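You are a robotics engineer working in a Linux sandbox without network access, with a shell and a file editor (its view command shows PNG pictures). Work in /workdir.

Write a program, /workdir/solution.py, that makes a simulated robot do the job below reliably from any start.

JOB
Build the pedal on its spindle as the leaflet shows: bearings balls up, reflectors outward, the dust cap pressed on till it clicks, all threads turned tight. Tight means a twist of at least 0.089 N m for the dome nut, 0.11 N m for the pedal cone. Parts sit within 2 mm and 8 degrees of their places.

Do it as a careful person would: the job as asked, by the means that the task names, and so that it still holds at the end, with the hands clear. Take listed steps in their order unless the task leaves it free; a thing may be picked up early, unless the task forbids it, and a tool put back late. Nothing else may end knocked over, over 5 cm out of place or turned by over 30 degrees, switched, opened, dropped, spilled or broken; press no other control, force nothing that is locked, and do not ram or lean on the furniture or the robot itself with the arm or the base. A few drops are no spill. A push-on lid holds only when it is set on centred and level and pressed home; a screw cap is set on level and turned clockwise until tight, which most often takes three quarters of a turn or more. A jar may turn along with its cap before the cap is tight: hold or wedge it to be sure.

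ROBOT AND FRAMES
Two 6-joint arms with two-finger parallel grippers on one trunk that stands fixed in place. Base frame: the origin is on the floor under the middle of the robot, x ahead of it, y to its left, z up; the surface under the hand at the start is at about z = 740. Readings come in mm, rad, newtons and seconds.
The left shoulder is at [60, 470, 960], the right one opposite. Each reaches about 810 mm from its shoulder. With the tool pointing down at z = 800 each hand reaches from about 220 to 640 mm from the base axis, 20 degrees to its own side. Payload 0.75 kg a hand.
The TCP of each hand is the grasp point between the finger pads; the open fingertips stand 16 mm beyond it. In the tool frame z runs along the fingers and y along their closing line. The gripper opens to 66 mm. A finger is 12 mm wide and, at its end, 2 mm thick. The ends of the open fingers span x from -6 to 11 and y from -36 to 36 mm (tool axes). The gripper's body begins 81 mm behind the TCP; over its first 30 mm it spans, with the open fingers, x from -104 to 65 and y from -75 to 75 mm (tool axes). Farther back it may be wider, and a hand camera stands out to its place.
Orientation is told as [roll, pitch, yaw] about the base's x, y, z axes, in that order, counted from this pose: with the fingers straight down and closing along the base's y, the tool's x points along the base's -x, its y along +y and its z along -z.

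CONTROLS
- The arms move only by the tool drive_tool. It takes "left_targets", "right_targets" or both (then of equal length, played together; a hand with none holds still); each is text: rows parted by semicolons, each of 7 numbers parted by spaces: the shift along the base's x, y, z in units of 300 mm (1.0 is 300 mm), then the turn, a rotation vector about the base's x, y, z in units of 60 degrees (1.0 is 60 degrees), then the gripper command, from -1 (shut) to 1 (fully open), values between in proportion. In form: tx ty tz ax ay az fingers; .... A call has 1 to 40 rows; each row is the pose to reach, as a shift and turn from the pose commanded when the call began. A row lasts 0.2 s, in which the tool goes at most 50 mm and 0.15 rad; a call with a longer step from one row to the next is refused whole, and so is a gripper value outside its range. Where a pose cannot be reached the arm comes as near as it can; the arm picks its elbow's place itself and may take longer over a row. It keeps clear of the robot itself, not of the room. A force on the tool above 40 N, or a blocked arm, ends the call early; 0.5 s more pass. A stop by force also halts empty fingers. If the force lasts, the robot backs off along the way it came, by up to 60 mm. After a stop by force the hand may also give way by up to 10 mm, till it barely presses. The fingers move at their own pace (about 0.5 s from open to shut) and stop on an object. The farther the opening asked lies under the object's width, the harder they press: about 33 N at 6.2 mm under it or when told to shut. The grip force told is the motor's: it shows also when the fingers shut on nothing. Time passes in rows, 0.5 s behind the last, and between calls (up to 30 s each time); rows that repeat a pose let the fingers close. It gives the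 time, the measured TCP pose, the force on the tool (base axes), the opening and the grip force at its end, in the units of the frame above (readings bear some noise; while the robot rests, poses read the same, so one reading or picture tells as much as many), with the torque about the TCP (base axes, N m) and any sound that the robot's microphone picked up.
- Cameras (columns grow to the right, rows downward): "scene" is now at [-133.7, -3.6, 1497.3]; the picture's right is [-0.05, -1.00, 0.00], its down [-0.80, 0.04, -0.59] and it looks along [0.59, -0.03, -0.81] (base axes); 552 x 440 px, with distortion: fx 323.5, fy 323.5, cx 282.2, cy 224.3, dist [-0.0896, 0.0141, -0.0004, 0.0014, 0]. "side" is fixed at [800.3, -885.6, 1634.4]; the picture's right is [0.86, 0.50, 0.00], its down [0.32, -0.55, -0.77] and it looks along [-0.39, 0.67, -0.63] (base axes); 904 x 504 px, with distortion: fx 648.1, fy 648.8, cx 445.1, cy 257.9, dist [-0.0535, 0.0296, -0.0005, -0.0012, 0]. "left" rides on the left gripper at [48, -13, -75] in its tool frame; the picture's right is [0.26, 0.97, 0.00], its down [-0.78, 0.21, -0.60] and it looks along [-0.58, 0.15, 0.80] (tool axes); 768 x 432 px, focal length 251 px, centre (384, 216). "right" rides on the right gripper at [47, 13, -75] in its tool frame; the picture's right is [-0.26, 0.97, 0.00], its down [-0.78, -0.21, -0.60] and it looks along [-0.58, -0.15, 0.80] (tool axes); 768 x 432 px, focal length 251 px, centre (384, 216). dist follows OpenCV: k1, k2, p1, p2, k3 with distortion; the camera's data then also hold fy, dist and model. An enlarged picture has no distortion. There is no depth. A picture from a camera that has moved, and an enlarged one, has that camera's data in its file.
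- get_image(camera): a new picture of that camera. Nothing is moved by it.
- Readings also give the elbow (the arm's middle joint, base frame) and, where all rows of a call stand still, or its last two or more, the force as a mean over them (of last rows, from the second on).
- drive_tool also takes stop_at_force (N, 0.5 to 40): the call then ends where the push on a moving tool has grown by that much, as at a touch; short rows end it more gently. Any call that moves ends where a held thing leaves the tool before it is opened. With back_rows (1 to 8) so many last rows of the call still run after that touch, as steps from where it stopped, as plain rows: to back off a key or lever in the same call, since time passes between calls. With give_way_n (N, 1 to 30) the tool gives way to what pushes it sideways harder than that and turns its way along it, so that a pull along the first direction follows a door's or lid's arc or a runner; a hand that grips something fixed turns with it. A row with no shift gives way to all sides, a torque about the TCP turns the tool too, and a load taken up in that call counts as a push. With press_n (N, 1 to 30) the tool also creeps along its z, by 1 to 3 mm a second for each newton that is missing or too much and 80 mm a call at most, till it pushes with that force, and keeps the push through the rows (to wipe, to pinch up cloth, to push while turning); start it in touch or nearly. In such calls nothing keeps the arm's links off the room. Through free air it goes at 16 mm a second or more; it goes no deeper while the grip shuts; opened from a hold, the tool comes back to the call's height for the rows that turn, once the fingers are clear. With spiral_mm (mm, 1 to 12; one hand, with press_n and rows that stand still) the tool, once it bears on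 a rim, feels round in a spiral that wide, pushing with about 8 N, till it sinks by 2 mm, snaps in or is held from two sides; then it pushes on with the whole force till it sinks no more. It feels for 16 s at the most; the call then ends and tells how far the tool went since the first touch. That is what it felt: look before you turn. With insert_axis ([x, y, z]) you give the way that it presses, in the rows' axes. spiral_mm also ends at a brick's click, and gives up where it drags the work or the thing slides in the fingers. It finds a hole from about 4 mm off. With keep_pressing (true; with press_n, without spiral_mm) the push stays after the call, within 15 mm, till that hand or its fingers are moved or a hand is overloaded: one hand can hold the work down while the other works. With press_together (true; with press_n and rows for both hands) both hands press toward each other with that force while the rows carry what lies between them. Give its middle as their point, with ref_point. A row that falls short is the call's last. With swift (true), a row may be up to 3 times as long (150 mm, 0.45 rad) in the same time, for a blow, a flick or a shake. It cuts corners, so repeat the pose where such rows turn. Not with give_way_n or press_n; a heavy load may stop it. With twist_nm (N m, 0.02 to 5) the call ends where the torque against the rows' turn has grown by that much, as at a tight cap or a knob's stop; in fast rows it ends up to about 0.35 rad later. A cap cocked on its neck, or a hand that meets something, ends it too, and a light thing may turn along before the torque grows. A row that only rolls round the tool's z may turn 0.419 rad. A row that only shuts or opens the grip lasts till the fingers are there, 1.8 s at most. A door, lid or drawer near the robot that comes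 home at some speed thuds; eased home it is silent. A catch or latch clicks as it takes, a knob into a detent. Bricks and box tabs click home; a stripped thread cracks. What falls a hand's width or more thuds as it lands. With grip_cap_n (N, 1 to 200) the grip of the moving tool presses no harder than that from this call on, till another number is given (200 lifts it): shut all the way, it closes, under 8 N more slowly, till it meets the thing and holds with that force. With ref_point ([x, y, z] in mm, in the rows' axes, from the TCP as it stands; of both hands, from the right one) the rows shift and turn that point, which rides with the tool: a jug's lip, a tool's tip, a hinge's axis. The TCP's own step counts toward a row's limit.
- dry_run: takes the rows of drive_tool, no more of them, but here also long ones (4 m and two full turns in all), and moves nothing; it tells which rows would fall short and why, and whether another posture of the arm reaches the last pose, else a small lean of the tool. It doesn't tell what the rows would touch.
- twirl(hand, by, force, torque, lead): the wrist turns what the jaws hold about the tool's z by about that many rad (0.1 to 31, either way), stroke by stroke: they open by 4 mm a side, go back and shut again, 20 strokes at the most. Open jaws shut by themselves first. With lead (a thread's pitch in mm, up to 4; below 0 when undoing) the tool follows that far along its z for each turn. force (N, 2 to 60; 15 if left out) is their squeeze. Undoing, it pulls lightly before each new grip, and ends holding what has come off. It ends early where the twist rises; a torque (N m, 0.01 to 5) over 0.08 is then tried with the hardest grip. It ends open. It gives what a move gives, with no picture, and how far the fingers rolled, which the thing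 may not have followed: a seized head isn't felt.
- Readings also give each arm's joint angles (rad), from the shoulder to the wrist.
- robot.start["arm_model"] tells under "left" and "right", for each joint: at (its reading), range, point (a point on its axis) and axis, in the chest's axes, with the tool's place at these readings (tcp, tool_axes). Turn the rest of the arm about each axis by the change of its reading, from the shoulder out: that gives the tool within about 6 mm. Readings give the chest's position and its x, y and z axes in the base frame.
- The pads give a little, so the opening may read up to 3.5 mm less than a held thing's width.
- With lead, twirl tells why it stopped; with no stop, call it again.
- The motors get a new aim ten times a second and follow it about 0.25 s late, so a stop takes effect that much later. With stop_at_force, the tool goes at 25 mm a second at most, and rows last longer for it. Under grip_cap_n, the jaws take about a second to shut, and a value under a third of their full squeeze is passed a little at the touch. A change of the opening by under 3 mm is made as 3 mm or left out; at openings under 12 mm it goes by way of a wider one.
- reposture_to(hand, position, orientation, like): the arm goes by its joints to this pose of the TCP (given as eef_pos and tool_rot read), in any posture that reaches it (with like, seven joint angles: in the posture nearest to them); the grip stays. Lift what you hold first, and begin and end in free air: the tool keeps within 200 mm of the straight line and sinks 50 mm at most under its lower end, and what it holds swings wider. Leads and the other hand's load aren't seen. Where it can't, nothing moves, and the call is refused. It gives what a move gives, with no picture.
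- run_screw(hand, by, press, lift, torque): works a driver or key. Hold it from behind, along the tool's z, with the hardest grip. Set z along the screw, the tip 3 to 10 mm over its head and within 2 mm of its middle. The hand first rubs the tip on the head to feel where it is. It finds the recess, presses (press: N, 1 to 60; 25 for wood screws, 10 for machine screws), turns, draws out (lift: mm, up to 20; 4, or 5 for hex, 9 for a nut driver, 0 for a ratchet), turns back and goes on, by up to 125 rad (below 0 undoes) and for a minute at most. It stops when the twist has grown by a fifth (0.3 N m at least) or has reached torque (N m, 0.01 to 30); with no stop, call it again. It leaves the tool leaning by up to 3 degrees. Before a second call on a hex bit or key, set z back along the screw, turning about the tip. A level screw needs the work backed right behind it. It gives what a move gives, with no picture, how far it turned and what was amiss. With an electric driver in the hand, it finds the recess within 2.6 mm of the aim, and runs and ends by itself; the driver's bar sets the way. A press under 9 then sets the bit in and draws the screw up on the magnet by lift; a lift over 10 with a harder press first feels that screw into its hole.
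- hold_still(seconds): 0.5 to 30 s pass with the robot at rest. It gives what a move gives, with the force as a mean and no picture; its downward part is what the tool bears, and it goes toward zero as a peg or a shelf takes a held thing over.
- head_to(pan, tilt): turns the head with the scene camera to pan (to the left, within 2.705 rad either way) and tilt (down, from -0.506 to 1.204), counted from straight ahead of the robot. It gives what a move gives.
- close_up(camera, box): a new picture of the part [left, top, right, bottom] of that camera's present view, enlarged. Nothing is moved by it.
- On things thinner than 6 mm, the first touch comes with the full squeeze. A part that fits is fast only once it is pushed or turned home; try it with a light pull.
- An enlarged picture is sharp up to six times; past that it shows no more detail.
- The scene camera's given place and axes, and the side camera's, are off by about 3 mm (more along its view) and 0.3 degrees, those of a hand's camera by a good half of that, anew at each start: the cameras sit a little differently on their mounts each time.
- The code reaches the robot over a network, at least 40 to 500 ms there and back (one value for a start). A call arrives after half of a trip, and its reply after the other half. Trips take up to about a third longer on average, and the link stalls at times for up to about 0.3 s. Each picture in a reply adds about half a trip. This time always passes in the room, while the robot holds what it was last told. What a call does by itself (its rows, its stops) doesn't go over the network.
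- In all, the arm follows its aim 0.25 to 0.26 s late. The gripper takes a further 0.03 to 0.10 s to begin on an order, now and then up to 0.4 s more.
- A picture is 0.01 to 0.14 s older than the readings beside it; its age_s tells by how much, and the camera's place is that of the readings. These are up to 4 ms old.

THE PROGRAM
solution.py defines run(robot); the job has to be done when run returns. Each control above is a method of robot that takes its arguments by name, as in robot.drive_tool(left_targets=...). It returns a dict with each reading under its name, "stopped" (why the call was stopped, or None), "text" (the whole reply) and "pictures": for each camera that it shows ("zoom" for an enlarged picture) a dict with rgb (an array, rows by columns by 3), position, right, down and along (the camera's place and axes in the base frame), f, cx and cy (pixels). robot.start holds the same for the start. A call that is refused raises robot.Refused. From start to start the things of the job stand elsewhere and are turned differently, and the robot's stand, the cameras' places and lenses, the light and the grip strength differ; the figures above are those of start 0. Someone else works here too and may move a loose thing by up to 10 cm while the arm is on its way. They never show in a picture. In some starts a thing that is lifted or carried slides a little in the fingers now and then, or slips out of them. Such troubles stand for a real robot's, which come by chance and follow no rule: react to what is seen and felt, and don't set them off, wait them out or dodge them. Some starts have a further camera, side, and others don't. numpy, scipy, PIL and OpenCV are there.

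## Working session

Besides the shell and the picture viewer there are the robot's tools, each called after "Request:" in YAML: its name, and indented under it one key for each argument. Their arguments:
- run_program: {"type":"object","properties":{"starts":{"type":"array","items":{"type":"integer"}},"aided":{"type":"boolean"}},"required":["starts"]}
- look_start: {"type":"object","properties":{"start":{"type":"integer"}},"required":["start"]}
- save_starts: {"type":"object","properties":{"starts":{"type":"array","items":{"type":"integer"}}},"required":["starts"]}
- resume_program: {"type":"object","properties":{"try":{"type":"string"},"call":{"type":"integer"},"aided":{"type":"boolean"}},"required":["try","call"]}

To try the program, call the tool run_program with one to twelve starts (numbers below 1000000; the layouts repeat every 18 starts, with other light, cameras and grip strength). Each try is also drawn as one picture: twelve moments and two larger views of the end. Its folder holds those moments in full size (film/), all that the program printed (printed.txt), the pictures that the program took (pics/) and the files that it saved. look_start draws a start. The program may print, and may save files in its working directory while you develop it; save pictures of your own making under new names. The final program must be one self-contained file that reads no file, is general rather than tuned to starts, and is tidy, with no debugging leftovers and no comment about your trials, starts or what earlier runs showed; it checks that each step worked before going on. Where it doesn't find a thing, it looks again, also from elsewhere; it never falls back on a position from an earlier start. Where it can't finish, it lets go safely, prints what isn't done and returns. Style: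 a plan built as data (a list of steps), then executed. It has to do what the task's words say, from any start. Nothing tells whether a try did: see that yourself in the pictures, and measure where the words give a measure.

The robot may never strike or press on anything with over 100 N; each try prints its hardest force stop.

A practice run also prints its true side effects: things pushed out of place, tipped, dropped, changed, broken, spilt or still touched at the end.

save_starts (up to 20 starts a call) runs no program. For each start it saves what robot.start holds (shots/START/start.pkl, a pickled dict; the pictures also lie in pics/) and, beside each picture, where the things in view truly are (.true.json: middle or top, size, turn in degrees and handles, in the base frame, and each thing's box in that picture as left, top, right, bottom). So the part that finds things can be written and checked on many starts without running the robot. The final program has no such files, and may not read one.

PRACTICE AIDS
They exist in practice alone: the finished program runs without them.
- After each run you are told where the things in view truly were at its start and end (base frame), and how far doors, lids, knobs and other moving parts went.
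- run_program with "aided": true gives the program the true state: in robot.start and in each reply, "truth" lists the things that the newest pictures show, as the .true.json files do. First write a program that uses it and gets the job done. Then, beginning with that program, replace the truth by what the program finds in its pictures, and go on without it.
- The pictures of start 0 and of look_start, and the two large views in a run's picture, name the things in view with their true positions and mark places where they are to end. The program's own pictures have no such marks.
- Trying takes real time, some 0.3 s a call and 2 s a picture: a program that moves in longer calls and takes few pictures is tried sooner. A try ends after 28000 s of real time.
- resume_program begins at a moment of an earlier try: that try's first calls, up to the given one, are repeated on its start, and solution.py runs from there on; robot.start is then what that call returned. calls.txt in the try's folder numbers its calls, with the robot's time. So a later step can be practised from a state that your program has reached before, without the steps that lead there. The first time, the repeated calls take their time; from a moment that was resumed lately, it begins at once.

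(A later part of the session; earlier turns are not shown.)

```bash
cd /workdir && cat src/70_skills.py src/80_plan.py
```

```text
# ---------------------------------------------------------------- handling things

ATTEMPTS = 7


class Worker:
    """Carries out one step of the plan, looking as it goes. It finds both arms parked and leaves them so."""

    def __init__(self, bench, step):
        self.bench, self.step = bench, step
        self.arm, self.move = bench.arms[0], None

    def work(self):
        raise NotImplementedError

    def carry_out(self):
        """Does the work, starting over after each mishap. Tells whether it got done."""
        mishaps = (Trouble, self.bench.robot.Refused, ValueError)
        for attempt in range(ATTEMPTS):
            try:
                if attempt:
                    self.recover(attempt)
                self.work()
                self.park()
                return True
            except mishaps as mishap:
                print(f"{self.step.title}: {mishap}")
        for action in (self.unload, self.park):
            with suppress(*mishaps):
                action()
        return False

    def unload(self):
        self.release()

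    def recover(self, attempt):
        self.unload()
        self.park()
        self.bench.track_landmarks()

    def travel(self, goal):
        """A quick move to the goal by the lowest way that keeps clear of everything."""
        arm, room = self.arm, Room(self.bench)
        ends, routes = (arm.hand, goal), []

        def margin(q):
            hand = arm.linkage.real(arm.linkage.forward(q))
            wanted = min(20, *(0.4 * norm(difference(hand, end) * [1, 1, 0.5, 80, 80, 80]) for end in ends))
            return min(room.gaps(hand, max(arm.gap, arm.opening), arm.load)) - wanted

        for level, inward in itertools.product(np.r_[0, min(end[2, 3] for end in ends) + 20:1030:25], (0, 60)):
            vias = [shifted(end, (-inward * (end[0, 3] > 380), 0, max(0, level - end[2, 3]))) for end in ends]
            path = arm.route(*[via for via, end in zip(vias, ends) if norm(via - end) > 1], goal)
            routes.append((min(map(margin, path[:-2]), default=0), path))
            if routes[-1][0] >= 0:
                break
        expect(arm.follow(max(routes, key=lambda route: route[0])[1]))

    def withdraw(self, distance):
        expect(self.arm.glide(self.arm.hand @ pose((0, 0, -distance)), 9))

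    def park(self):
        arm = self.arm
        if not arm.load and Room(self.bench).gaps(arm.hand, arm.gap)[0] < 6:
            self.withdraw(30)
        if norm(arm.hand - arm.home) > 60:
            self.travel(arm.home)
        arm.go_home()

    def use(self, arm):
        if arm is not self.arm and norm(self.arm.hand - self.arm.home) > 60:
            self.park()
        if arm is not self.arm or norm(arm.hand - arm.home) < 60:
            arm.go_home()       # a stop of the other arm may have shifted its aim
        self.arm = arm

    def scout(self, part):
        """Looks for a part from straight above with the hands' cameras, first where it was last."""
        bench = self.bench
        areas = [np.array([x, y, TABLE]) for x in (290, 440, 590) for y in range(-480, 481, 160)]
        for middle in sorted(areas, key=lambda area: norm(area - part.place)):
            views = [(arm, pose(middle + 290 * UP, tool_axes(azimuth, 0.15)) @ inverse(arm.mount))
                     for arm in bench.arms for azimuth in np.arange(24) * WHOLE / 24]
            arm, hand = min(views, key=lambda view: view[0].linkage.strain(view[1]))
            if arm.linkage.strain(hand) < np.inf and min(Room(bench).gaps(hand, FULL_OPENING)) > 20:
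                self.use(arm)
                arm.opening = FULL_OPENING
                self.travel(hand)
                body = bench.match(part, bench.look(arm, bench.landmark_near(middle), middle + box(210, 220, 0), 0))
                if body.support > FOUND:
                    return part.adopt(body)
        raise Trouble(f"the {part.name} was not found")

    def approach(self, part, plan):
        """Brings a hand before the part, and plans anew until the part lies as the plan took it to."""
        for _ in range(4):
            self.move, planned = plan(), part.corners
            self.use(self.move.arm)
            self.arm.opening = self.move.opening + 12
            self.travel(part.pose @ self.move.hold @ pose((0, 0, -65)))
            self.bench.study(self.arm, part, afresh=True)
            if KDTree(planned).query(part.corners)[0].max() < 4 and norm(planned - part.corners, axis=1).max() < 8:
                return
        raise Trouble(f"the {part.name} could not be made out")

    def grasp(self, part):
        arm, move = self.arm, self.move
        arm.opening = move.opening
        for back, across, up, tilt in ((20, 1.5, 4, 2), (0, 0.8, 0.3 + 0.25 * move.grip.slack, 1.2)):
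            expect(arm.glide(part.pose @ move.hold @ pose((0, 0, -back - 2)), 10))
            self.bench.study(arm, part, afresh=False)
            arm.settle(part.pose @ move.hold @ pose((0, 0, -back)), across=across, up=up, tilt=tilt)
        arm.set_fingers(move.grip.width - part.kind.squeeze)
        if not self.gripping or arm.gap > move.grip.width + 1.5:
            raise Trouble(f"the fingers missed the {part.name}")

    @property
    def gripping(self):
        return self.arm.gap > max(1.5, self.move.grip.width - 3.5) and self.arm.read("gripper_force") > 3

    def pick(self, part, lift):
        self.grasp(part)
        arm, pinch = self.arm, pose(self.move.grip.point, self.move.hold[:3, :3])
        held = inverse(arm.hand) @ part.pose @ pinch
        held = pose(held[:3, 3] * (1, 0, 1), swung(held, 1, (0, 1, 0))[:3, :3]) @ inverse(pinch)
        arm.part, arm.load = part, part.moved(held)
        expect(arm.glide(raised(arm.hand, lift), 5))
        self.check_load()

    def check_load(self, sight=None):
        """Finds how the part sits between the fingers. They keep it centred, but it may slide and tip."""
        arm, load = self.arm, self.arm.load
        if not self.gripping:
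            raise Trouble(f"the {load.name} left the fingers")
        picture = sight.pictures[-1] if sight else arm.picture(carry(arm.hand, load.surroundings(8)))
        pinch = carry(load.pose, self.move.grip.point)
        play = np.diag(np.array([1.0, 0.25, 1.0, 3 * DEG, 3 * DEG, 1 * DEG]) ** 2)
        for doubtful in (1, 9):
            body = load.moved(spread=doubtful * doubt_at(play, load.place - pinch))
            if settle_on(Sight([picture], arm.mount), [body], body, fingers_at(arm.gap)) > 0.5:
                break
        if body.support < 0.35:
            raise Trouble(f"the {load.name} does not sit right in the fingers")
        load.pose, load.support = body.pose, body.support

    def release(self, opening=None):
        arm = self.arm
        if arm.part:
            arm.part.pose, arm.part.spread = arm.hand @ arm.load.pose, doubt(2, 2, 3, 3)
        arm.part = arm.load = None
        if self.move:
            arm.set_fingers(opening or max(arm.opening, self.move.opening))

    def put_down(self):
        """Leaves the held part at the move's goal on the table."""
        arm, bench, goal, part = self.arm, self.bench, self.move.goal, self.arm.part
        self.travel(raised(goal @ inverse(arm.load.pose), 25))
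        bench.look(arm, bench.landmark_near(goal[:3, 3]), needed=0)
        with suppress(Trouble):
            self.check_load()
        arm.settle(raised(goal @ inverse(arm.load.pose), 12), across=3, up=2, tilt=1.2)
        expect(arm.glide(raised(goal, 2) @ inverse(arm.load.pose), 3, free=False))
        arm.dip(arm.load.place, (arm.hand @ arm.load.pose - goal)[2, 3] + 1)
        self.release()
        part.pose = bench.ground.rested(part.shape, swung(goal, 2, UP)[:3, :3], part.middle[None])[0]
        part.spread, part.perches = doubt(5, 0, 0, 5 * bool(part.kind.period)), []
        self.withdraw(65)
        bench.study(arm, part, afresh=True)


class Surveyor(Worker):
    """Finds the things on the table."""

    def work(self):
        self.bench.survey()

    def recover(self, attempt):
        self.park()


class Hauler(Worker):
    """Slides the jig along the table, by its collar, to where the arms work well on it."""

    def work(self):
        for _ in range(6):
            move = Planner(self.bench, self.bench.jig).towing()
            if not move:
                break
            self.tow(move)

    def tow(self, move):
        jig = self.bench.jig
        self.approach(jig, lambda: move)
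        self.grasp(jig)
        arm = self.arm
        start, hold = arm.hand, inverse(jig.pose) @ arm.hand
        for _ in range(2):
            way = (move.goal @ hold - arm.hand)[:3, 3] * (1, 1, 0)
            if norm(way) > 8 and arm.gap > move.grip.width - 1:
                goal = pose([*(arm.hand[:2, 3] + unit(way)[:2] * min(50, norm(way))), start[2, 3]], start[:3, :3])
                arm.glide(goal, 9, free=False, push=10 * unit(way) + 4 * UP)
        self.release()
        moved = arm.hand @ inverse(hold)
        jig.pose = upright(*moved[:2, 3], TABLE, yaw_of(moved))
        self.withdraw(100)
        self.park()
        self.bench.track_landmarks()


# ---------------------------------------------------------------- fitting parts

HARDEST_PUSH = 27.0     # N
STROKE_END = 2.6        # the wrist turns threads between this angle and its opposite


def likeliest_hole(misses):
    """Where a hole most likely lies from where it was seen, given the places at which a part did not go in."""
    places = np.mgrid[-10:11, -10:11, 0:1].reshape(3, -1).T / 5

    def nearness(spot, spread=0.5):
        return np.exp(-0.5 * (norm((places - spot)[:, :2], axis=1) / spread) ** 2)

    belief = nearness(0, 0.6) * np.prod([1 - 0.7 * nearness(miss) for miss in misses], axis=0)
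    return max(places, key=lambda spot: belief @ nearness(spot))


class Fitter(Worker):
    """Fetches a part, slips it on and presses it home."""

    def __init__(self, bench, step):
        super().__init__(bench, step)
        loose = [part for part in bench.parts if part.kind is step.kind and part.seat is None]
        self.part = max(loose, key=lambda part: part.found)
        self.site = None        # the part's seat on the jig, turned as the hand brings it
        self.seat = None        # and where that was last seen
        self.height = None      # how far above the seat the part was left, once it is on

    def work(self):
        if self.height is None:
            if not self.arm.load:
                self.fetch()
            self.put_on()
        if self.part.seat is None:
            self.finish()
        self.part.pose, self.part.seat = self.bench.jig.pose @ self.site, self.site

    def fetch(self):
        """Takes the part up, by way of a better place on the table if need be."""
        bench, part, step = self.bench, self.part, self.step
        for _ in range(4):
            self.approach(part, lambda: Planner(bench, part).next_move(bench.jig.pose @ step.seat, step.depth))
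            self.pick(part, 30 + step.depth * self.is_on(part.pose))
            if self.move.final:
                self.site, self.seat = inverse(bench.jig.pose) @ self.move.goal, self.move.goal
                return
            self.put_down()
        raise Trouble(f"the {part.name} could not be taken as it must go on")

    def is_on(self, frame, play=3.0, above=0.0):
        """Whether the part, at this pose, is on its spindle, stud or slot."""
        offset = (frame - self.bench.jig.pose @ self.step.seat)[:3, 3]
        return norm(offset[:2]) < play and -3 < offset[2] < self.step.depth + above

    @property
    def carrying(self):
        return bool(self.arm.load) and self.gripping and not self.is_on(self.arm.hand @ self.arm.load.pose)

    def unload(self):
        if not self.carrying:
            return self.release()
        self.move = Planner(self.bench, self.part).putting_away(self.move)
        self.put_down()

    def recover(self, attempt):
        """Gets the hand clear, with the part if that may do, and finds out where things are."""
        bench, part = self.bench, self.part
        if not (self.carrying and self.move.final and attempt % 2):
            self.unload()
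        self.park()
        was_near, was_on, self.height = self.is_on(part.pose, 25, 60), self.height is not None, None
        bench.track_landmarks()
        if self.arm.load or part.seat is not None:
            return
        if was_near and self.move.final and self.seen_on():
            self.height = None if was_on and not part.kind.threaded else (part.pose - self.seat)[2, 3]
            return
        self.park()
        if not bench.seek(part, bench.glance(around(part.place, 130))) or attempt % 3 == 0:
            self.scout(part)

    def seen_on(self):
        """Goes to look whether the part has stayed on the pedal."""
        self.seat = self.bench.jig.pose @ self.site
        self.use(self.move.arm)
        self.travel(raised(self.seat, self.step.depth + 25) @ self.move.hold)
        return self.unseated(self.step.depth) < np.inf and self.is_on(self.part.pose, above=2)

    def inspect(self):
        """Looks at the held part and at what it goes on."""
        arm, bench = self.arm, self.bench
        held = arm.load.moved(arm.hand @ arm.load.pose)
        sight = bench.look(arm, bench.jig, np.vstack([held.surroundings(6), around(held.place - 8 * UP, 20)]))
        self.check_load(sight)
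        guide, self.seat = bench.guide(self.step), bench.jig.pose @ self.site
        if guide is not bench.jig:
            nominal = bench.jig.pose @ guide.seat
            last, guide.pose = guide.pose, nominal
            seen = bench.refit(sight, guide, doubt(0.5, 0.15, 0.2, 2))
            guide.pose = seen.pose if seen.support > 0.5 else last
            self.seat = guide.pose @ inverse(nominal) @ self.seat

    @property
    def offset(self):
        """How far the held part is from its seat."""
        return (self.arm.hand @ self.arm.load.pose - self.seat)[:3, 3]

    def line_up(self, spot, aim):
        """Hovers just over a spot, told from the seat, until a look confirms the aim. Tells where it is headed."""
        arm = self.arm
        for again in range(4):
            above = arm.swung_up(shifted(self.seat, spot) @ inverse(arm.load.pose), arm.load.place, 3)
            if norm(arm.miss(above, arm.load.place)[:3]) > 4:
                expect(arm.glide(raised(above, 0.5)))
            if arm.settle(above, arm.load.place, aim * (1 + 0.3 * again), up=1.5) and again:
                break
            self.inspect()
            if self.offset[2] < spot[2] - 2.2:
                break
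        return (arm.swung_up(arm.hand, arm.load.place, spot[2] - self.offset[2]) @ arm.load.pose - self.seat)[:3, 3]

    def lowest(self):
        """How near to its seat the held part can be taken before the hand meets something."""
        hand, room = self.seat @ inverse(self.arm.load.pose), Room(self.bench)
        for level in np.arange(0, 22, 0.5):
            fingers, gripper = room.gaps(raised(hand, level), self.move.grip.width)
            if fingers > 0.3 and gripper > 5:
                break
        return level

    def backs_off(self):
        """Lifts the held part a little, and tells whether it came; a tight fit does not."""
        start = self.arm.hand
        expect(self.arm.glide(raised(start, 6), free=False))
        return (self.arm.hand - start)[2, 3] > 2.5

    def pass_gate(self, gate):
        """Takes the held part down past an edge on which it could catch. Tells whether the hand can go on with it."""
        arm, height, misses = self.arm, gate.z - self.step.z, []
        for _ in range(10):
            headed = self.line_up(likeliest_hole(misses) + height * UP, gate.aim)
            if self.lowest() > height:
                return False
            arm.dip(arm.load.place, self.offset[2] - height + min(4.5, height))
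            self.inspect()
            if norm(self.offset[:2]) < 1.8 and (self.offset[2] < height - 2.2 or self.part.kind.threaded):
                return True
            if not self.backs_off():
                return False
            misses.append(headed)
        raise Trouble(f"the {self.part.name} would not go on")

    def descend(self, level):
        """Lowers the held part, in stages too short to strip it from the fingers. Tells whether it got this low."""
        arm, stuck = self.arm, 0
        for _ in range(25):
            if self.offset[2] < level + 1.2 or stuck > 1:
                break
            stage = max(self.offset[2] - 11, level - 0.7)
            expect(arm.glide(raised(self.seat, stage) @ inverse(arm.load.pose), 4, free=False, push=-1.5 * UP))
            if self.offset[2] > stage + 5:
                stuck = 0 if self.backs_off() else stuck + 1
                self.inspect()
            elif stage < level:
                break
        return self.offset[2] < level + 5

    def engage(self):
        """Brings the held part over its place and past the gates. Tells whether the hand can go on with it."""
        step = self.step
        self.travel(raised(self.bench.jig.pose @ self.site, step.depth + 22) @ inverse(self.arm.load.pose))
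        self.inspect()
        for gate in step.gates:
            level = gate.z - step.z + 7
            if gate is not step.gates[0] and self.offset[2] > level + 6:
                if not self.descend(level):
                    return False
                self.inspect()
            if not self.pass_gate(gate):
                return False
        return True

    def put_on(self):
        if self.engage():
            self.descend(self.lowest())
        self.height = max(self.offset[2], 0)
        self.release()

    def push_down(self, goal):
        """Takes the hand straight down to the goal, pushing the harder the more it is held up, and firmly at last."""
        arm, force = self.arm, 0.0
        for _ in range(40):
            height = (arm.hand - goal)[2, 3]
            stage = max(height - min(9, HARDEST_PUSH + 4 - force), -1)
            arm.glide(raised(goal, stage), 4, free=False, push=-min(force + 6 * (height < 1), HARDEST_PUSH) * UP)
            reached = (arm.hand - goal)[2, 3]
            if self.pressed(height) or force == HARDEST_PUSH and reached > height - 0.3:
                return
            force = np.clip(force + np.clip(0.7 * (reached - stage - 0.5), -5, 5) + 2 * (stage < 0), 0, HARDEST_PUSH)

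    def pressed(self, height):
        return height < 1

    def tamp(self):
        """Presses the part home with the fingertips."""
        move = Planner(self.bench, self.part).tamping(self.seat, self.arm)
        goal, tip = move.goal @ move.hold, carry(inverse(move.hold), move.grip.point)
        self.use(move.arm)
        arm = self.arm
        arm.opening = move.opening + 6
        if norm(arm.miss(goal, tip) * [1, 1, 0, 30, 30, 30]) > 5:
            self.travel(raised(goal, self.height + 25))
            self.bench.look(arm, self.bench.jig)
        expect(arm.glide(raised(goal, self.height + 5)))
        self.bench.look(arm, self.bench.jig, around(carry(arm.hand, tip), 25))
        arm.settle(raised(goal, self.height + 5), tip, across=0.7, up=2)
        arm.set_fingers(move.grip.width)
        self.push_down(goal)
        expect(arm.glide(raised(arm.hand, 6), free=False, opening=move.opening + 12))
        self.withdraw(20)

    def unseated(self, height):
        """Looks how far the part is from its seat; it may have stayed this high above it."""
        bench, part, fits = self.bench, self.part, []
        part.pose = raised(self.seat, height / 2)
        sight = bench.look(self.arm, bench.jig, part.surroundings(10 + height / 2))
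        for level in np.arange(0, height + 1.5, 3):
            part.pose = raised(self.seat, level)
            fits.append(bench.refit(sight, part, doubt(0.5, 1.5, 2, 4), 4 if part.kind is NUT else 1))
        part.adopt(max(fits, key=lambda body: body.support))
        miss = difference(part.pose, self.seat)
        return norm(miss[:5] * [0.6, 0.6, 1, 12, 12]) if part.support > 0.4 else np.inf

    def finish(self):
        if self.height < self.part.kind.drop + 8:
            self.withdraw(25)
            if self.unseated(self.height) < 1.0 and self.pressed(0):
                return
        for _ in range(2):
            self.tamp()
            if self.unseated(3) < 1.8:
                return
        raise Trouble(f"the {self.part.name} is not in its seat")


class Snapper(Fitter):
    """Fits a part that clicks when it is home."""

    def put_on(self):
        for arm in self.bench.arms:
            arm.sounds = ""
        super().put_on()

    def pressed(self, height):
        return any(sound in arm.sounds for arm in self.bench.arms for sound in ("snap", "click"))

    def finish(self):
        super().finish()
        if not self.pressed(0):
            print(f"{self.step.title}: it is in its seat and was pressed hard, but no click was heard")


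class Screwer(Fitter):
    """Fits a threaded part and turns it tight."""

    @property
    def loose(self):
        """An opening in which the fingers turn freely about the part."""
        return 2 * self.part.kind.radius + 5.5

    def put_on(self):
        self.engage()
        self.height = self.offset[2]

    def regrip(self):
        """Lets the part go, turns the wrist back and takes the part again."""
        arm, bench, part, centred = self.arm, self.bench, self.part, self.arm.hand
        self.release(self.loose)
        arm.settle(raised(centred, 0.5), across=1.5, up=2, tilt=2)
        expect(arm.roll(-SIXTH * ((arm.q[5] + STROKE_END + 0.1) // SIXTH)))
        for _ in range(2):
            part.pose = upright(*self.seat[:2, 3], part.place[2], yaw_of(part.pose))
            seen = bench.refit(bench.look(arm, bench.jig, part.surroundings(10)), part, doubt(0.7, 1, 1, 5), 3)
            if seen.support < FOUND:
                raise Trouble(f"the {part.name} came off its thread")
            part.pose = upright(*seen.place, yaw_of(seen.pose))
            yaws = np.arange(0, WHOLE, part.kind.period or DEG)
            hand = min((part.pose @ upright(0, 0, 0, yaw) @ self.move.hold for yaw in yaws), key=lambda option: norm(option - arm.hand))
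            if (arm.hand - hand)[2, 3] < 9:
                break
            expect(arm.glide(raised(hand, 6)))
        arm.settle(hand, across=0.6, up=0.7)
        arm.set_fingers(self.move.grip.width - (4 if part.kind.period else 9))
        arm.part, arm.load = part, part.moved(inverse(arm.hand) @ part.pose)

    def stroke(self):
        """Turns the held part as far as the wrist goes, slowly near its seat. Tells whether it met resistance."""
        arm, pace = self.arm, 0.04 if self.offset[2] < 2 else 0.3
        arm.set_fingers(arm.opening, bearing=6)
        while arm.q[5] < STROKE_END - 0.1:
            angle = min(STROKE_END - arm.q[5], 39 * pace)
            if arm.roll(angle, pace, THREAD_PITCH * angle / WHOLE, twist_nm=0.07) or arm.twist > 0.13:
                return True
        return False

    def tighten(self):
        """Turns on in small steps with the hardest grip, and tells whether the wrist then bears the step's twist."""
        arm, felt = self.arm, [0.0]
        arm.set_fingers(0, bearing=8)
        for _ in range(25):
            arm.roll(0.008)
            felt.append(arm.twist)
            if np.mean(felt[-2:]) > self.step.twist:
                return True
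        return False

    def finish(self):
        for _ in range(20):
            square = self.arm.load and abs(self.arm.gap + 1 - self.move.grip.width) < 1.3
            if square and self.stroke() and self.offset[2] < 3 and self.tighten():
                break
            self.regrip()
        else:
            raise Trouble(f"the {self.part.name} would not turn tight")
        self.release(self.loose)
        self.withdraw(25)
        if self.unseated(0) > 1.8:
            raise Trouble(f"the {self.part.name} is not in its seat")


# ---------------------------------------------------------------- the plan

@dataclass
class Gate:
    """An edge that a part must pass on its way down."""
    z: float                # above the table
    aim: float              # how near the part must be aimed there


@dataclass
class Step:
    title: str
    worker: type
    kind: Kind = None       # the part that is fitted
    x: float = 0.0          # its seat on the jig: along it,
    z: float = 0.0          # and above the table
    gates: tuple = ()
    guide: Kind = JIG       # what it goes on
    twist: float = 0.0      # N m at the wrist, which include the wrist's own friction

    @property
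    def depth(self):
        return self.gates[0].z - self.z

    @property
    def seat(self):
        return upright(self.x, 0, self.z, HALF * (self.x < 0))


SPINDLE, SHOULDER, LIPS = Gate(129.0, 0.6), Gate(115.5, 0.3), Gate(46.7, 0.5)
STUD, SLOT, CUP = Gate(122.6, 0.4), Gate(111.0, 0.3), Gate(119.0, 0.3)
PLAN = [
    Step("find the parts", Surveyor),
    Step("bring the jig within reach", Hauler),
    Step("fit the seal", Fitter, SEAL, 0, 33.7, (SPINDLE, SHOULDER)),
    Step("fit the inner bearing", Fitter, BEARING, 0, 36.7, (SPINDLE, SHOULDER)),
    Step("fit the studded plate", Fitter, STUDDED_PLATE, 0, 42.0, (SPINDLE, SHOULDER, LIPS)),
    Step("fit the barrel", Fitter, BARREL, 0, 45.0, (SPINDLE, SHOULDER)),
    Step("fit the first tread block", Fitter, BLOCK, 32.0, 45.0, (STUD,), STUDDED_PLATE),
    Step("fit the second tread block", Fitter, BLOCK, -32.0, 45.0, (STUD,), STUDDED_PLATE),
    Step("fit the first reflector", Fitter, REFLECTOR, 41.3, 51.0, (SLOT,), BLOCK),
    Step("fit the second reflector", Fitter, REFLECTOR, -41.3, 51.0, (SLOT,), BLOCK),
    Step("fit the outer plate", Fitter, OUTER_PLATE, 0, 111.0, (SPINDLE, STUD), STUDDED_PLATE),
    Step("fit the first washer", Fitter, WASHER, 32.0, 114.0, (STUD,), OUTER_PLATE),
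    Step("fit the second washer", Fitter, WASHER, -32.0, 114.0, (STUD,), OUTER_PLATE),
    Step("screw on the first dome nut", Screwer, NUT, 32.0, 115.6, (STUD,), OUTER_PLATE, 0.21),
    Step("screw on the second dome nut", Screwer, NUT, -32.0, 115.6, (STUD,), OUTER_PLATE, 0.21),
    Step("fit the outer bearing", Fitter, BEARING, 0, 114.9, (SPINDLE, CUP)),
    Step("screw on the cone", Screwer, CONE, 0, 120.1, (SPINDLE,), twist=0.23),
    Step("press on the dust cap", Snapper, CAP, 0, 114.0, (SPINDLE,)),
]


def run(robot):
    bench = Bench(robot)
    for count, step in enumerate(PLAN):
        if not step.worker(bench, step).carry_out():
            print("Not done: " + "; ".join(left.title for left in PLAN[count:]))
            return
    print("The pedal is built.")
```

```bash
cd /workdir && cat src/25_models.py src/60_planning.py
```

```text
# ---------------------------------------------------------------- the kit

WOOD, RED, GREEN, BLUE, BRASS, AMBER, PALE, BLACK, STEEL = range(9)
# Log brightness, red over green and green over blue against the table's wood; then how far each strays.
MATERIALS = np.array([
    [0.00, 0.00, 0.00, 0.30, 0.05, 0.05], [-0.38, 0.45, -0.15, 0.35, 0.10, 0.08],
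    [-0.40, -0.30, -0.14, 0.35, 0.08, 0.07], [-0.26, -0.59, -0.70, 0.40, 0.20, 0.20],
    [-0.50, 0.24, 0.35, 0.45, 0.16, 0.25], [-0.55, 0.41, 0.75, 0.40, 0.13, 0.25],
    [0.00, -0.09, -0.19, 0.45, 0.08, 0.06], [-1.25, -0.07, -0.20, 0.55, 0.12, 0.10],
    [-0.35, -0.03, -0.15, 0.50, 0.11, 0.07]], np.float32)
TABLE = 740.0
MAT = np.array([249.6, 189.6, 9.0])
STUD_OFFSET = 32.0
THREAD_PITCH = 1.0


def mat_shape(pegs, stands):
    """A mat with its pegs (x, y, radius, height) and stands (x, y, length, width, height), about the middle of its top."""
    shape = Shape(7.0).prism(rectangle(0, 0, *MAT[:2]), -MAT[2], 0, 1.0, (0.3, 0, 1)).coat(RED, 120)
    for x, y, radius, height in pegs:
        shape.lathe(x, y, [(radius, 0), (radius, height - 0.8), (radius - 0.8, height)], (0.15, 0.2, 0))
    for *outline, height in stands:
        shape.prism(rectangle(*outline), 0, height, 0, (0.3, 0, 0.5))
    return shape


def small_mat_shape():
    pegs = [(-92, -3, 2.5, 5), (-42, -3, 2.5, 5), (80, -3, 3.6, 5.5), (-60, 57, 11, 3.7)]
    shape = mat_shape(pegs, [(45, 55, 10, 19, 12), (93, 55, 10, 19, 12)])
    for x, y, radius in ((-92, -62, 8), (-35, -62, 8), (20, -3, 8), (25, -62, 5), (80, -62, 5)):
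        shape.drum(x, y, 0, 8, radius).drum(x, y, 8, 11, radius / 2)
    return shape.ring_patch(-92, -62, 11.3, 9, BLUE, count=30)


def large_mat_shape():
    pegs = [(28, -45, 2.6, 15.5), (92, -45, 2.6, 15.5), (40, 55, 4.5, 15.5)]
    shape = mat_shape(pegs, [(-62, 55, 80, 25.5, 10)]).solid(rectangle(-66, -45, 80, 25.5), 0, 10)
    return shape.ring_patch(-86, -45, 13, 6, PALE).ring_patch(-46, -45, 13, 6, PALE)


def platform_shape():
    """The front of the robot's own platform."""
    return Shape(12.0).prism(rectangle(83, 0, 200, 1300), 780, 834)


def leaflet_shape(width=408.0, length=303.0, lean=30.0):
    """A board that leans back toward +x from the middle of its foot."""
    corners = np.array([(0, y, z + length / 2) for y, z in rectangle(0, 0, width, length)]) @ ry(lean * DEG).T
    shape, front = Shape(10.0).hull(np.vstack([corners, corners * (1, 1.07, 1) + (4, 0, 0)])), ry(lean * DEG) @ (-1, 0, 0)
    for a, b in zip(corners, np.roll(corners, 1, 0)):
        shape.line(a, b, front, front)
    return shape.coat(PALE, 200)


def jig_shape(length=130.0, width=96.0, height=21.8, label=(-39.0, 62.5, 11.3), cradle=(32.0, 12.0, 40.2), bed=42.0, lip=(3.6, 46.7),
              collar=(10.6, 33.7), shaft=(4.95, 115.0), tip=(4.0, 2.95, 129.0)):
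    shape = Shape(4.0).prism(rectangle(0, 0, length, width), 0, height, 1.5, (0.2, 0.5, 1)).coat(GREEN, 100)
    shape.prism(rectangle(0, *label), height, height, 0, (0, 0, 1), solid=False)
    shape.patch([(x, label[0], height) for x in (-28, -25, -22, 22, 25, 28)], UP, PALE)
    for x in (-cradle[0], cradle[0]):
        shape.prism(rectangle(x, 0, *cradle[1:]), height, bed, 0.8, (0.3, 0.7, 1))
        for side in (-1, 1):
            shape.prism(rectangle(x, side * (cradle[2] - lip[0]) / 2, cradle[1], lip[0]), bed - 1, lip[1], 0.8, (0, 0.3, 0.7))
    shape.lathe(0, 0, [(collar[0], collar[1] - 3.5), collar], (0, 1.5))
    return shape.lathe(0, 0, [(shaft[0], collar[1]), shaft, (tip[0], shaft[1] + 1), (tip[0], tip[2] - 1), tip[1:]], (0.5, 0, 0, 0.5, 1))


def seal_shape(radius=12.0, hole=5.3, height=3.0, bevel=0.4):
    shape = Shape(2.0).lathe(0, 0, [(radius - bevel, 0), (radius, bevel), (radius, height - bevel), (radius - bevel, height)], (0, 1, 1, 0.3))
    return shape.circle(0, 0, height - bevel + 0.3, hole).ring_patch(0, 0, height, 9, BLUE)


def bearing_shape(radius=10.43, hole=5.2, cage=3.65):
    shape = Shape(2.0).lathe(0, 0, [(radius, 0), (radius, cage)], (0.7, 1))
    return shape.circle(0, 0, cage, hole, weight=1.5).ring_patch(0, 0, cage / 2, radius, BRASS, 0).ring_patch(0, 0, cage, radius - 0.5, BRASS)


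def washer_shape(radius=7.96, hole=3.39, height=1.6):
    return Shape(1.5).lathe(0, 0, [(radius, 0), (radius, height)], (0.1, 1)).circle(0, 0, height, hole).ring_patch(0, 0, height, 5.7, PALE)


def nut_shape(corner=7.55, hexagon=7.95, dome=6.22, centre=7.7):
    shape = Shape(1.5).prism(polygon(0, 0, corner, 6, np.pi / 6), 0, hexagon, 0, (0.7, 0.5, 1)).ring_patch(0, 0, centre + 0.77 * dome, 0.64 * dome, BRASS, 50)
    shape.ring_patch(0, 0, hexagon / 2, 0.87 * corner, BRASS, 0, 6)
    return shape.ball(0, 0, centre, dome, hexagon).drum(0, 0, hexagon, centre + 0.5 * dome, 0.87 * dome).drum(0, 0, hexagon, centre + 0.85 * dome, 0.55 * dome)


def cone_shape(radius=10.7, face=10.25, hole=4.28, height=9.2, bevel=0.67):
    shape = Shape(1.8).lathe(0, 0, [(face, 0), (radius, bevel), (radius, height - bevel), (face, height)], (0.6, 1, 1, 0.6))
    shape.circle(0, 0, height, hole, weight=2).circle(0, 0, 0, hole, (-90, -90), 2)
    return shape.ring_patch(0, 0, height, 7.2, STEEL).ring_patch(0, 0, 0, 7.2, STEEL, -90).ring_patch(0, 0, height / 2, radius, STEEL, 0, 24)


def cap_shape(radius=14.74, face=12.76, side=17.0, height=19.0):
    shape = Shape(2.0).lathe(0, 0, [(radius, 0), (radius, side), (face, height)], (0.7, 1, 0.7))
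    return shape.ring_patch(0, 0, height, 9, BLACK).ring_patch(0, 0, side / 2, radius, BLACK, 0)


def barrel_shape(radius=8.94, hole=5.4, height=66.0, bevel=0.45, mouth=0.8):
    shape = Shape(2.0).lathe(0, 0, [(radius, 0), (radius, height - bevel), (radius - bevel, height)], (0.7, 2, 0))
    shape.solids.pop()
    return shape.circle(0, 0, height - mouth, hole, weight=2).ring_patch(0, 0, height, 7.3, PALE)


def block_shape(back=-11.0, front=13.9, width=24.0, height=66.0, hole=3.34, slot=(7.07, 12.0, 14.1), mouth=9.6):
    """Its origin is under the hole, and its slot faces +x."""
    w, (floor, lip, s), m = width / 2, slot, mouth / 2
    half = [(back, -w), (front, -w), (front, -m), (lip, -m), (lip, -s / 2), (floor, -s / 2)]
    shape = Shape(2.0).prism(rectangle((back + front) / 2, 0, front - back, width), 0, height, 0, (0.7, 0.4, 0)).coat(BLACK)
    shape.solids.clear()
    shape.solid(rectangle((back + floor) / 2, 0, floor - back, width), 0, height)
    for side in (-1, 1):
        shape.solid(rectangle((back + front) / 2, side * (w + s / 2) / 2, front - back, w - s / 2), 0, height)
    shape.prism(half + [(x, -y) for x, y in half[::-1]], height, height, 0, (0, 0, 1.3), solid=False)
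    return shape.circle(0, 0, height, hole, weight=1.5)


def reflector_shape(thickness=3.85, width=12.7, height=60.0):
    return Shape(2.0).prism(rectangle(0, 0, thickness, width), 0, height, 0, (1.5, 0.6, 2)).coat(AMBER)


def strip_shape(straight, radius, thickness, hole):
    """The round-ended strip of both end plates."""
    shape = Shape(2.5)
    for z, slopes, up in ((0, (-90, 0), -UP), (thickness, (0, 90), UP)):
        for side in (-1, 1):
            shape.line((-straight, side * radius, z), (straight, side * radius, z), (0, side, 0), up, weight=1 if z else 0.3)
            shape.circle(side * straight, 0, z, radius, slopes, 1 if z else 0.3, (-90 * side, -90 * side + 180))
        shape.circle(0, 0, z, hole, (slopes[0] + slopes[1],) * 2, 1.5)
    ends = [[side * straight, 0] + radius * heading(a - side * np.pi / 2)[:2] for side in (1, -1) for a in np.linspace(0, np.pi, 7)]
    return shape.solid(ends, 0, thickness).coat(STEEL)


def studded_plate_shape(straight=31.9, radius=15.7, thickness=3.0, hole=5.26, offset=32.0, stud=2.95, face=2.0, height=80.6, tab=(32.0, 13.7, 14.0, 2.0, 6.5)):
    shape = strip_shape(straight, radius, thickness, hole)
    for side in (-1, 1):
        shape.lathe(side * offset, 0, [(stud, thickness), (stud, height - 0.8), (face, height)], (0.3, 0.5, 0.7))
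        for z in (20, 45, 70):
            shape.ring_patch(side * offset, 0, z, stud, STEEL, 0, 8)
        for edge in (-1, 1):
            shape.prism(rectangle(side * tab[0], edge * tab[1], *tab[2:4]), thickness, tab[4], 0, (0, 0, 0.3))
    return shape


def outer_plate_shape(straight=31.9, radius=15.7, thickness=3.0, hole=5.26, offset=32.0, eye=3.25, cup=(12.6, 11.0, 6.7)):
    shape = strip_shape(straight, radius, thickness, hole)
    for side in (-1, 1):
        shape.circle(side * offset, 0, thickness, eye, weight=1.5)
    outside, inside = (polygon(0, 0, reach, 8) for reach in (cup[0] + 0.5, cup[1] + 0.8))
    for k in range(8):
        shape.solid([outside[k - 1], outside[k], inside[k], inside[k - 1]], thickness, 8.0)
    return shape.circle(0, 0, cup[2], cup[0], weight=0.4).circle(0, 0, cup[2], cup[1], weight=0.4).circle(0, 0, thickness, cup[0], (0, 0), 0.4)


def finger_shape(side):
    """One finger in the tool's axes, as it stands when the gripper is shut."""
    def spots(*rows):
        return np.array(rows, float) * [1, side, 1]

    end = spots((-1.25, -0.13, 16.6), (8.6, -0.03, 17.05), (8.6, 2.4, 16.0), (-1.25, 2.0, 16.0))
    knee = spots((-22.45, 5.76, -43), (20.55, 5.76, -43), (20.55, 27.8, -43), (-22.45, 27.8, -43))
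    root = spots(*itertools.product((-26, 30), (7, 30), (-53, -82)))
    shape = Shape(1.5).hull(np.vstack([end, knee])).hull(np.vstack([knee, root])).line(end[0], end[1], -UP, weight=3)
    for k in (0, 2):
        shape.line(end[k], 0.4 * end[k] + 0.6 * knee[k], -UP)
    return shape


def gripper_shape():
    """The gripper without its fingers, in the tool's axes: rail, housing, camera, wrist and palm."""
    shape = Shape(10.0)
    for x0, x1, width, low, high in ((-38, 38, 150, -111, -81), (-106, 0, 52, -165, -81), (36, 66, 50, -100, -71), (-30, 30, 74, -230, -111), (-22, 22, 44, -81, -77)):
        shape.solid(rectangle((x0 + x1) / 2, 0, x1 - x0, width), low, high)
    return shape


@dataclass(eq=False)
class Grip:
    """A way to hold a part, told in its own axes."""
    point: tuple            # where the pads meet it
    width: float
    slack: float            # how much less deep will do
    period: float = 0.0     # the fingers close along y turned by the phase and any number of periods; 0 is any turn
    phase: float = 0.0
    cost: float = 0.0
    fits: bool = True       # whether the part can go on the pedal when held so


@dataclass(eq=False)
class Kind:
    name: str
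    shape: Shape
    grips: list
    period: float = 0.0         # the turn after which it looks the same; 0 if it is round
    sides: tuple = ()           # how it can lie other than upright
    tip: float = 40 * DEG       # from this tilt it falls upright
    reversible: bool = False    # whether both ends are alike
    threaded: bool = False
    squeeze: float = 9.0        # how far under its width the fingers are told to shut
    drop: float = 8.0           # how far above its seat it may be let go
    top: tuple = None           # the height at which the fingertips press it home, and their opening

    @property
    def radius(self):
        return norm(self.shape.corners[:, :2], axis=1).max()


WHOLE, HALF, QUARTER, SIXTH = 2 * np.pi, np.pi, np.pi / 2, np.pi / 3
JIG = Kind("jig", jig_shape(), [Grip((0, 0, 28.5), 21.2, 0.0)], HALF)
SEAL = Kind("seal", seal_shape(), [Grip((0, 0, 1.5), 24.0, 3.5)], reversible=True, drop=-3, top=(3.0, 13.5))
BEARING = Kind("bearing", bearing_shape(), [Grip((0, 0, 2.0), 20.9, 3.0)], top=(5.2, 13.0))
STUDDED_PLATE = Kind("studded plate", studded_plate_shape(), [Grip((0, 0, 1.5), 31.4, 3.5, HALF)] + [
    Grip((x, 0, 62.0), 5.9, 3.0, HALF, QUARTER, 1.0, False) for x in (-STUD_OFFSET, STUD_OFFSET)], HALF, (rx(99 * DEG),), 28 * DEG, top=(3.0, 16.0))
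BARREL = Kind("barrel", barrel_shape(), [Grip((0, 0, 55.0), 17.9, 3.0)], 0, (rx(QUARTER),), 0, True, squeeze=3.5, top=(66.0, 13.0))
BLOCK = Kind("tread block", block_shape(), [Grip((0, 0, 55.0), 24.0, 3.0, HALF), Grip((1.45, 0, 55.0), 24.9, 3.0, HALF, QUARTER, 1.0, False)],
             WHOLE, tuple(rx(QUARTER) @ rz(k * QUARTER) for k in range(4)), 0, squeeze=3.5, top=(66.0, 14.0))
REFLECTOR = Kind("reflector", reflector_shape(), [Grip((0, 0, 53.0), 12.7, 3.0, HALF), Grip((0, 0, 53.0), 3.85, 3.0, HALF, QUARTER, 2.0)], HALF, (ry(QUARTER),), 0, True, squeeze=3.5, drop=17, top=(60.0, 3.0))
OUTER_PLATE = Kind("outer plate", outer_plate_shape(), [Grip((0, 0, 1.5), 31.4, 3.5, HALF)], HALF, top=(8.0, 22.0))
WASHER = Kind("washer", washer_shape(), [Grip((0, 0, 1.6), 15.9, 3.0)], reversible=True, top=(1.6, 9.5))
NUT = Kind("dome nut", nut_shape(), [Grip((0, 0, 6.4), 13.1, 1.5, SIXTH, QUARTER)], SIXTH, (ry(QUARTER),), 25 * DEG, threaded=True)
CONE = Kind("cone", cone_shape(), [Grip((0, 0, 6.0), 21.4, 2.0)], 0, (rx(QUARTER),), reversible=True, threaded=True)
CAP = Kind("dust cap", cap_shape(), [Grip((0, 0, 9.0), 29.5, 3.0)], squeeze=4.5, top=(19.0, 12.5))

# What each mat holds, the most striking first, with the places of the posts that some parts are kept on.
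KIT = [
    (large_mat_shape(), [(BLOCK, []), (BLOCK, []), (OUTER_PLATE, [(-66, -45, 10)]), (STUDDED_PLATE, []), (BARREL, [])]),
    (small_mat_shape(), [(REFLECTOR, [(45, 55, 0)]), (REFLECTOR, [(93, 55, 0)]), (SEAL, [(-92, -62, 8.3)]),
                         (BEARING, [(-35, -62, 8.3)]), (BEARING, [(20, -3, 8.3)]), (WASHER, [(25, -62, 8.8)]),
                         (WASHER, [(80, -62, 8.8)]), (CAP, []), (NUT, []), (NUT, []), (CONE, [])])]


@dataclass(eq=False)
class Part(Body):
    kind: Kind = None
    perches: list = field(default_factory=list)
    found: bool = False
    seat: np.ndarray = None     # its pose on the jig, once it is fitted

    def adopt(self, body):
        """Takes over a fitted body's pose; of two like ends, the upper one counts as the top."""
        self.pose, self.spread, self.support, self.found = body.pose, body.spread, body.support, True
        if self.kind.reversible and body.pose[2, 2] < -0.3:
            middle = pose(self.shape.bounds[0])
            self.pose = body.pose @ middle @ pose(axes=ry(HALF)) @ inverse(middle)


# ---------------------------------------------------------------- planning moves

PLAY = 8.0      # the fingers open this much wider than a part
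CLOCK = np.arange(12) * WHOLE / 12
UPRIGHT_REACH = 560.0       # from a shoulder to where a hand that points down works well on the pedal


class Room:
    """Tells how near a hand comes to the things about it."""

    def __init__(self, bench, *without):
        self.ground, self.bodies = bench.ground, bench.bodies(*without)
        self.clouds = [body.cloud for body in self.bodies]
        self.boxes = np.array([(cloud.min(0), cloud.max(0)) for cloud in self.clouds])

    def gap(self, mover, enough):
        corners = mover.corners
        gap = min(enough, corners[:, 2].min() - TABLE)
        low, high = corners.min(0) - gap, corners.max(0) + gap
        for k in np.flatnonzero(np.all((self.boxes[:, 0] < high) & (self.boxes[:, 1] > low), axis=1)):
            near = self.clouds[k][np.all((self.clouds[k] > low) & (self.clouds[k] < high), axis=1)]
            gap = min(gap, self.bodies[k].gap(corners).min(), mover.gap(near).min(initial=gap))
        return gap

    def gaps(self, hand, opening, load=None):
        """How far the fingers with their load, and the rest of the gripper, keep from everything."""
        riders = fingers_at(opening) + ([load] if load else [])
        return min(self.gap(body.moved(hand @ body.pose), 25) for body in riders), self.gap(Body(GRIPPER, hand), 30)

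    def sunk(self, hand, opening):
        """How far the hand must rise for its fingertips to clear the ground as they shut."""
        tips = carry(hand, [(x, y, FINGER_TIP) for x in (-2, 9) for half in (opening / 2 + 2, (opening - PLAY) / 2) for y in (-half, half)])
        return max(0, (self.ground.height(tips) + 0.4 - tips[:, 2]).max())


@dataclass(eq=False)
class Move:
    """An arm takes a part and brings it to a goal."""
    grip: Grip
    hold: np.ndarray            # the hand in the part's axes
    pitch: float                # of the fingers against the part's axis
    arm: Arm = None
    goal: np.ndarray = None
    cost: float = 0.0
    final: bool = False         # whether the goal is on the pedal

    @property
    def opening(self):
        return self.grip.width + PLAY


@cache
def holds(kind):
    """The moves, as yet without arm or goal, in which the hand itself clears the part."""
    found = []
    for grip, pitch in itertools.product(kind.grips, np.arange(-100, 101, 5 if kind.period == HALF else 10) * DEG):
        pad = (0.5 if kind.threaded and not pitch else 3.5 + 3 * np.sin(2 * pitch), 0, 12.5)
        for yaw in grip.phase + np.arange(0, WHOLE - 0.01, grip.period or 15 * DEG):
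            hold = pose(grip.point, tool_axes(yaw, pitch)) @ inverse(pose(pad))
            cloud = carry(inverse(hold), kind.shape.cloud)
            if GRIPPER.gap(cloud).min() > 3 and all(finger.gap(cloud).min() > 1.5 for finger in fingers_at(grip.width + PLAY)):
                found.append(Move(grip, hold, pitch))
    return found


def slant(hand):
    """A cost for a hand that leans, above all with its camera low."""
    return 2.5 * np.arccos(min(1, -hand[2, 2])) ** 2 + 2 * min(0, hand[2, 0]) ** 2


def cheapest(moves, risk):
    """The move whose cost and risk are least together, or None. Risks take time to reckon."""
    best = None
    for move in sorted(moves, key=lambda option: option.cost):
        if move.cost >= (best.cost - 0.3 if best else np.inf):
            break
        move.cost += risk(move)
        if move.cost < (best.cost if best else np.inf):
            best = move
    return best


class Planner:
    """Chooses the arm, the hold and the goal for one part."""

    def __init__(self, bench, part):
        self.bench, self.part, self.kind, self.room = bench, part, part.kind, Room(bench, part)
        self.known = {}

    def remembered(self, function, hand, *more):
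        key = (function, np.int32(np.round(hand * 20)).tobytes(), more)
            self.known[key] = function(hand, *more)

    def effort(self, arm, hand):
        return self.remembered(arm.linkage.strain, hand) + slant(hand)

    def risk(self, hands, opening):
        """A cost for the tightest of these poses. A fingertip may just touch what is under it."""
        worst = 0
        for hand in hands:
            fingers, gripper = self.remembered(self.room.gaps, raised(hand, 2), opening)
            if fingers < 0.8 or gripper < 5:
                return np.inf
            worst = max(worst, 5 * np.exp(-fingers / 0.8) * (fingers < 2.3) + 6 * np.exp(-gripper / 6))
        wider = self.remembered(self.room.gaps, raised(hands[0], 2), opening + 5)[0]
        return worst + 0.4 * max(0, 2 - wider)

    def risk_on_table(self, move, frame):
        hand = frame @ move.hold
        return self.risk([hand @ pose((0, 0, -back)) for back in (0, 20, 45, 70)] + [raised(hand, 35)], move.opening)

    def takings(self, frame):
        """The moves, as yet without a goal, that take the part from this pose."""
        for move in holds(self.kind):
            hand = frame @ move.hold
            short = self.room.sunk(hand, move.opening) / -hand[2, 2] if hand[2, 2] < -0.4 else np.inf
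            for arm in self.bench.arms if short <= move.grip.slack else []:
                cost = self.effort(arm, hand) + move.grip.cost + 0.2 * short
                if cost < np.inf:
                    yield replace(move, hold=move.hold @ pose((0, 0, -short)), arm=arm, cost=cost)

    def fitting(self, frame, seat, depth):
        """The best move from this pose straight on to the seat, which lies so deep under its entry."""
        period = 0 if self.kind.threaded else self.kind.period
        goals = [seat @ upright(0, 0, 0, yaw) for yaw in np.arange(0, WHOLE - 0.01, period or 30 * DEG)]
        moves = [replace(move, goal=goal, final=True, cost=move.cost + 1.5 * self.effort(move.arm, raised(goal @ move.hold, depth + 6)))
                 for move in self.takings(frame) if move.grip.fits and abs(move.pitch) < (0.01 if self.kind.threaded else 1.3) for goal in goals]
        for move in moves if self.kind.threaded else []:
            move.cost += 0.5 * (move.arm.linkage.joints(move.goal @ move.hold)[5] + 1)      # leaves room for a long first stroke

        def risk(move):
            hands = [raised(move.goal @ move.hold, height) for height in (min(depth, self.kind.drop), 8 + depth / 2, 8 + depth)]
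            return self.risk_on_table(move, frame) + self.risk(hands, move.opening)

        return cheapest(moves, risk)

    def free_spots(self):
        """Places well apart where the part may be put down, those that both arms reach best first."""
        radius = self.kind.radius
        spots = np.mgrid[240:640:10, -450:450:10, TABLE:TABLE + 1].reshape(3, -1).T
        clear = KDTree(np.vstack(self.room.clouds)[:, :2]).query(spots[:, :2])[0] - radius
        spots = spots[(clear > 18) & (clear < 70) & (self.bench.foreign.query(spots)[0] > radius + 30)]
        farthest = np.max([norm(spots - arm.linkage.shoulder, axis=1) for arm in self.bench.arms], axis=0)
        chosen = []
        for spot in spots[np.argsort(farthest + 0.3 * norm(spots - self.part.place, axis=1))]:
            if all(norm(spot - other) > 25 + radius for other in chosen):
                chosen.append(spot)
                yield spot

    def put_at(self, move, spot, axes, onward):
        """The move with a goal on the table."""
        goal = self.remembered(self.resting, pose(spot, axes))
        effort = self.effort(move.arm, goal @ move.hold)
        drop = self.room.sunk(goal @ move.hold, move.opening) if effort < np.inf else 0
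        return replace(move, goal=raised(goal, drop), final=False, cost=move.cost + effort + onward + 0.2 * drop)

    def resting(self, frame):
        return self.room.ground.rested(self.kind.shape, frame[:3, :3], frame[None, :3, 3])[0]

    def standing(self, moves, onward):
        """The best of these moves with a goal at which the part is left upright; onward lists poses and their costs."""
        options = []
        for move, (frame, cost) in itertools.product(moves, onward):
            leans = (move.pitch, np.clip(move.pitch, -0.35, 0.35), move.pitch + 0.25, move.pitch - 0.25)
            for tilt in np.unique(np.clip(move.pitch - np.array(leans), -self.kind.tip, self.kind.tip)):
                axes = turn(tilt * (frame @ move.hold)[:3, 1]) @ frame[:3, :3]
                options.append(self.put_at(move, frame[:3, 3], axes, cost + 3 * abs(tilt)))
        return cheapest(options, lambda move: self.risk_on_table(move, move.goal))

    def putting_away(self, move):
        """This move, with a goal on the table."""
        spots = itertools.islice(self.free_spots(), 30)
        move = self.standing([replace(move, cost=0)], [(upright(*spot, yaw), 0) for spot in spots for yaw in CLOCK])
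        if not move:
            raise Trouble(f"no place to put the {self.part.name} down was found")
        return move

    def relays(self, seat, depth):
        """For each spot from which the part could go on: the poses in which it could stand there, with their costs."""
        for spot in itertools.islice(self.free_spots(), 50):
            count = round(self.kind.period / CLOCK[1]) or 1
            sequels = [self.fitting(self.resting(upright(*spot, yaw)), seat, depth) for yaw in CLOCK[:count]]
            if any(sequels):
                yield [(upright(*spot, yaw), sequel.cost + 2) for yaw, sequel in zip(CLOCK, itertools.cycle(sequels)) if sequel]

    def safe_takings(self, frame):
        """The best taking for each arm, grip and pitch."""
        groups = {}
        for move in self.takings(frame):
            groups.setdefault((move.arm, move.grip, move.pitch), []).append(move)
        return list(filter(None, (cheapest(group, lambda move: self.risk_on_table(move, frame)) for group in groups.values())))

    def next_move(self, seat, depth):
        """Straight on to the pedal if that can be done well, else to a better place on the table."""
        frame = self.part.pose
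        direct = self.fitting(frame, seat, depth)
        if direct and direct.cost < 7:
            return direct
        onward = sum(itertools.islice(self.relays(seat, depth), 8), [])
        relay = self.standing(self.safe_takings(frame), onward)
        if not direct and not relay:
            raise Trouble(f"no way to take the {self.part.name} was found")
        return min(filter(None, (direct, relay)), key=lambda move: move.cost)

    def tamping(self, seat, ready):
        """A move in which the fingertips bear on the part's top, as squarely as can be; one arm stands ready."""
        grip, moves = Grip((0, 0, self.kind.top[0]), self.kind.top[1], 0), []
        yaws = np.arange(0, WHOLE - 0.01, HALF if self.kind.period else 5 * DEG)
        for arm, pitch, yaw in itertools.product(self.bench.arms, np.arange(-30, 31, 5) * DEG, yaws):
            hold = pose(grip.point, tool_axes(yaw, pitch))
            hold = hold @ inverse(pose((3.5 - 5 * np.clip(12 * hold[2, 0], -1, 1), 0, FINGER_TIP + 0.5)))
            turn = norm(difference(seat @ hold, arm.hand)[3:]) if arm is ready else 2
            moves.append(Move(grip, hold, pitch, arm, seat, self.effort(arm, raised(seat @ hold, 20)) + 20 * abs(pitch) + turn))
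        move = cheapest(moves, lambda option: self.risk([raised(seat @ option.hold, 7)], option.opening))
        if not move:
            raise Trouble(f"the {self.part.name} cannot be reached")
        return move

    def towing(self):
        """A straight slide of the jig to where the arms work better on it, or None."""
        jig = self.part
        ways = np.mgrid[-250:101:10, -200:201:10, 0:1].reshape(3, -1).T.astype(float)
        studs = carry(jig.pose, [(-STUD_OFFSET, 0, 0), (STUD_OFFSET, 0, 0)]) + ways[:, None]
        left, right = (norm((studs - arm.linkage.shoulder)[..., :2], axis=2).max(1) - UPRIGHT_REACH for arm in self.bench.arms)
        shared = 4 * np.maximum(right, 0) + 1.2 * np.maximum(left, 0)
        handed_over = 4 * np.maximum(left, 0) + 0.7 * abs(right - 115) + 120
        margins = self.bench.foreign.query(carry(jig.pose, box(94, 70, 0)) + ways[:, None])[0].min(1)
        costs = np.minimum(shared, handed_over) + 0.7 * np.maximum(38 - margins, 0) + 0.05 * norm(ways, axis=1) + 30 * ways.any(1)
        base = jig.cloud[jig.cloud[:, 2] < TABLE + 1][::2, :2]
        things = KDTree(np.vstack(self.room.clouds)[:, :2])
        at_first, takings = things.query(base)[0].min(), list(self.takings(jig.pose))
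        for k in np.argsort(costs):
            way, length = ways[k], norm(ways[k])
            if not length:
                break
            stations = np.arange(length, 0, -12)
            if margins[k] > 6 and all(things.query(base + way[:2] * gone / length)[0].min() > min(12, at_first - 1 + gone / 15) for gone in stations):
                goal = shifted(jig.pose, way)
                moves = [replace(move, goal=goal, cost=move.cost + self.effort(move.arm, goal @ move.hold)
                                 - 3 * abs((goal @ move.hold)[:3, 1] @ way) / length) for move in takings]
                move = cheapest(moves, lambda option: self.risk_on_table(option, jig.pose) + self.risk_on_table(option, option.goal))
                if move:
                    return move
        return None
```

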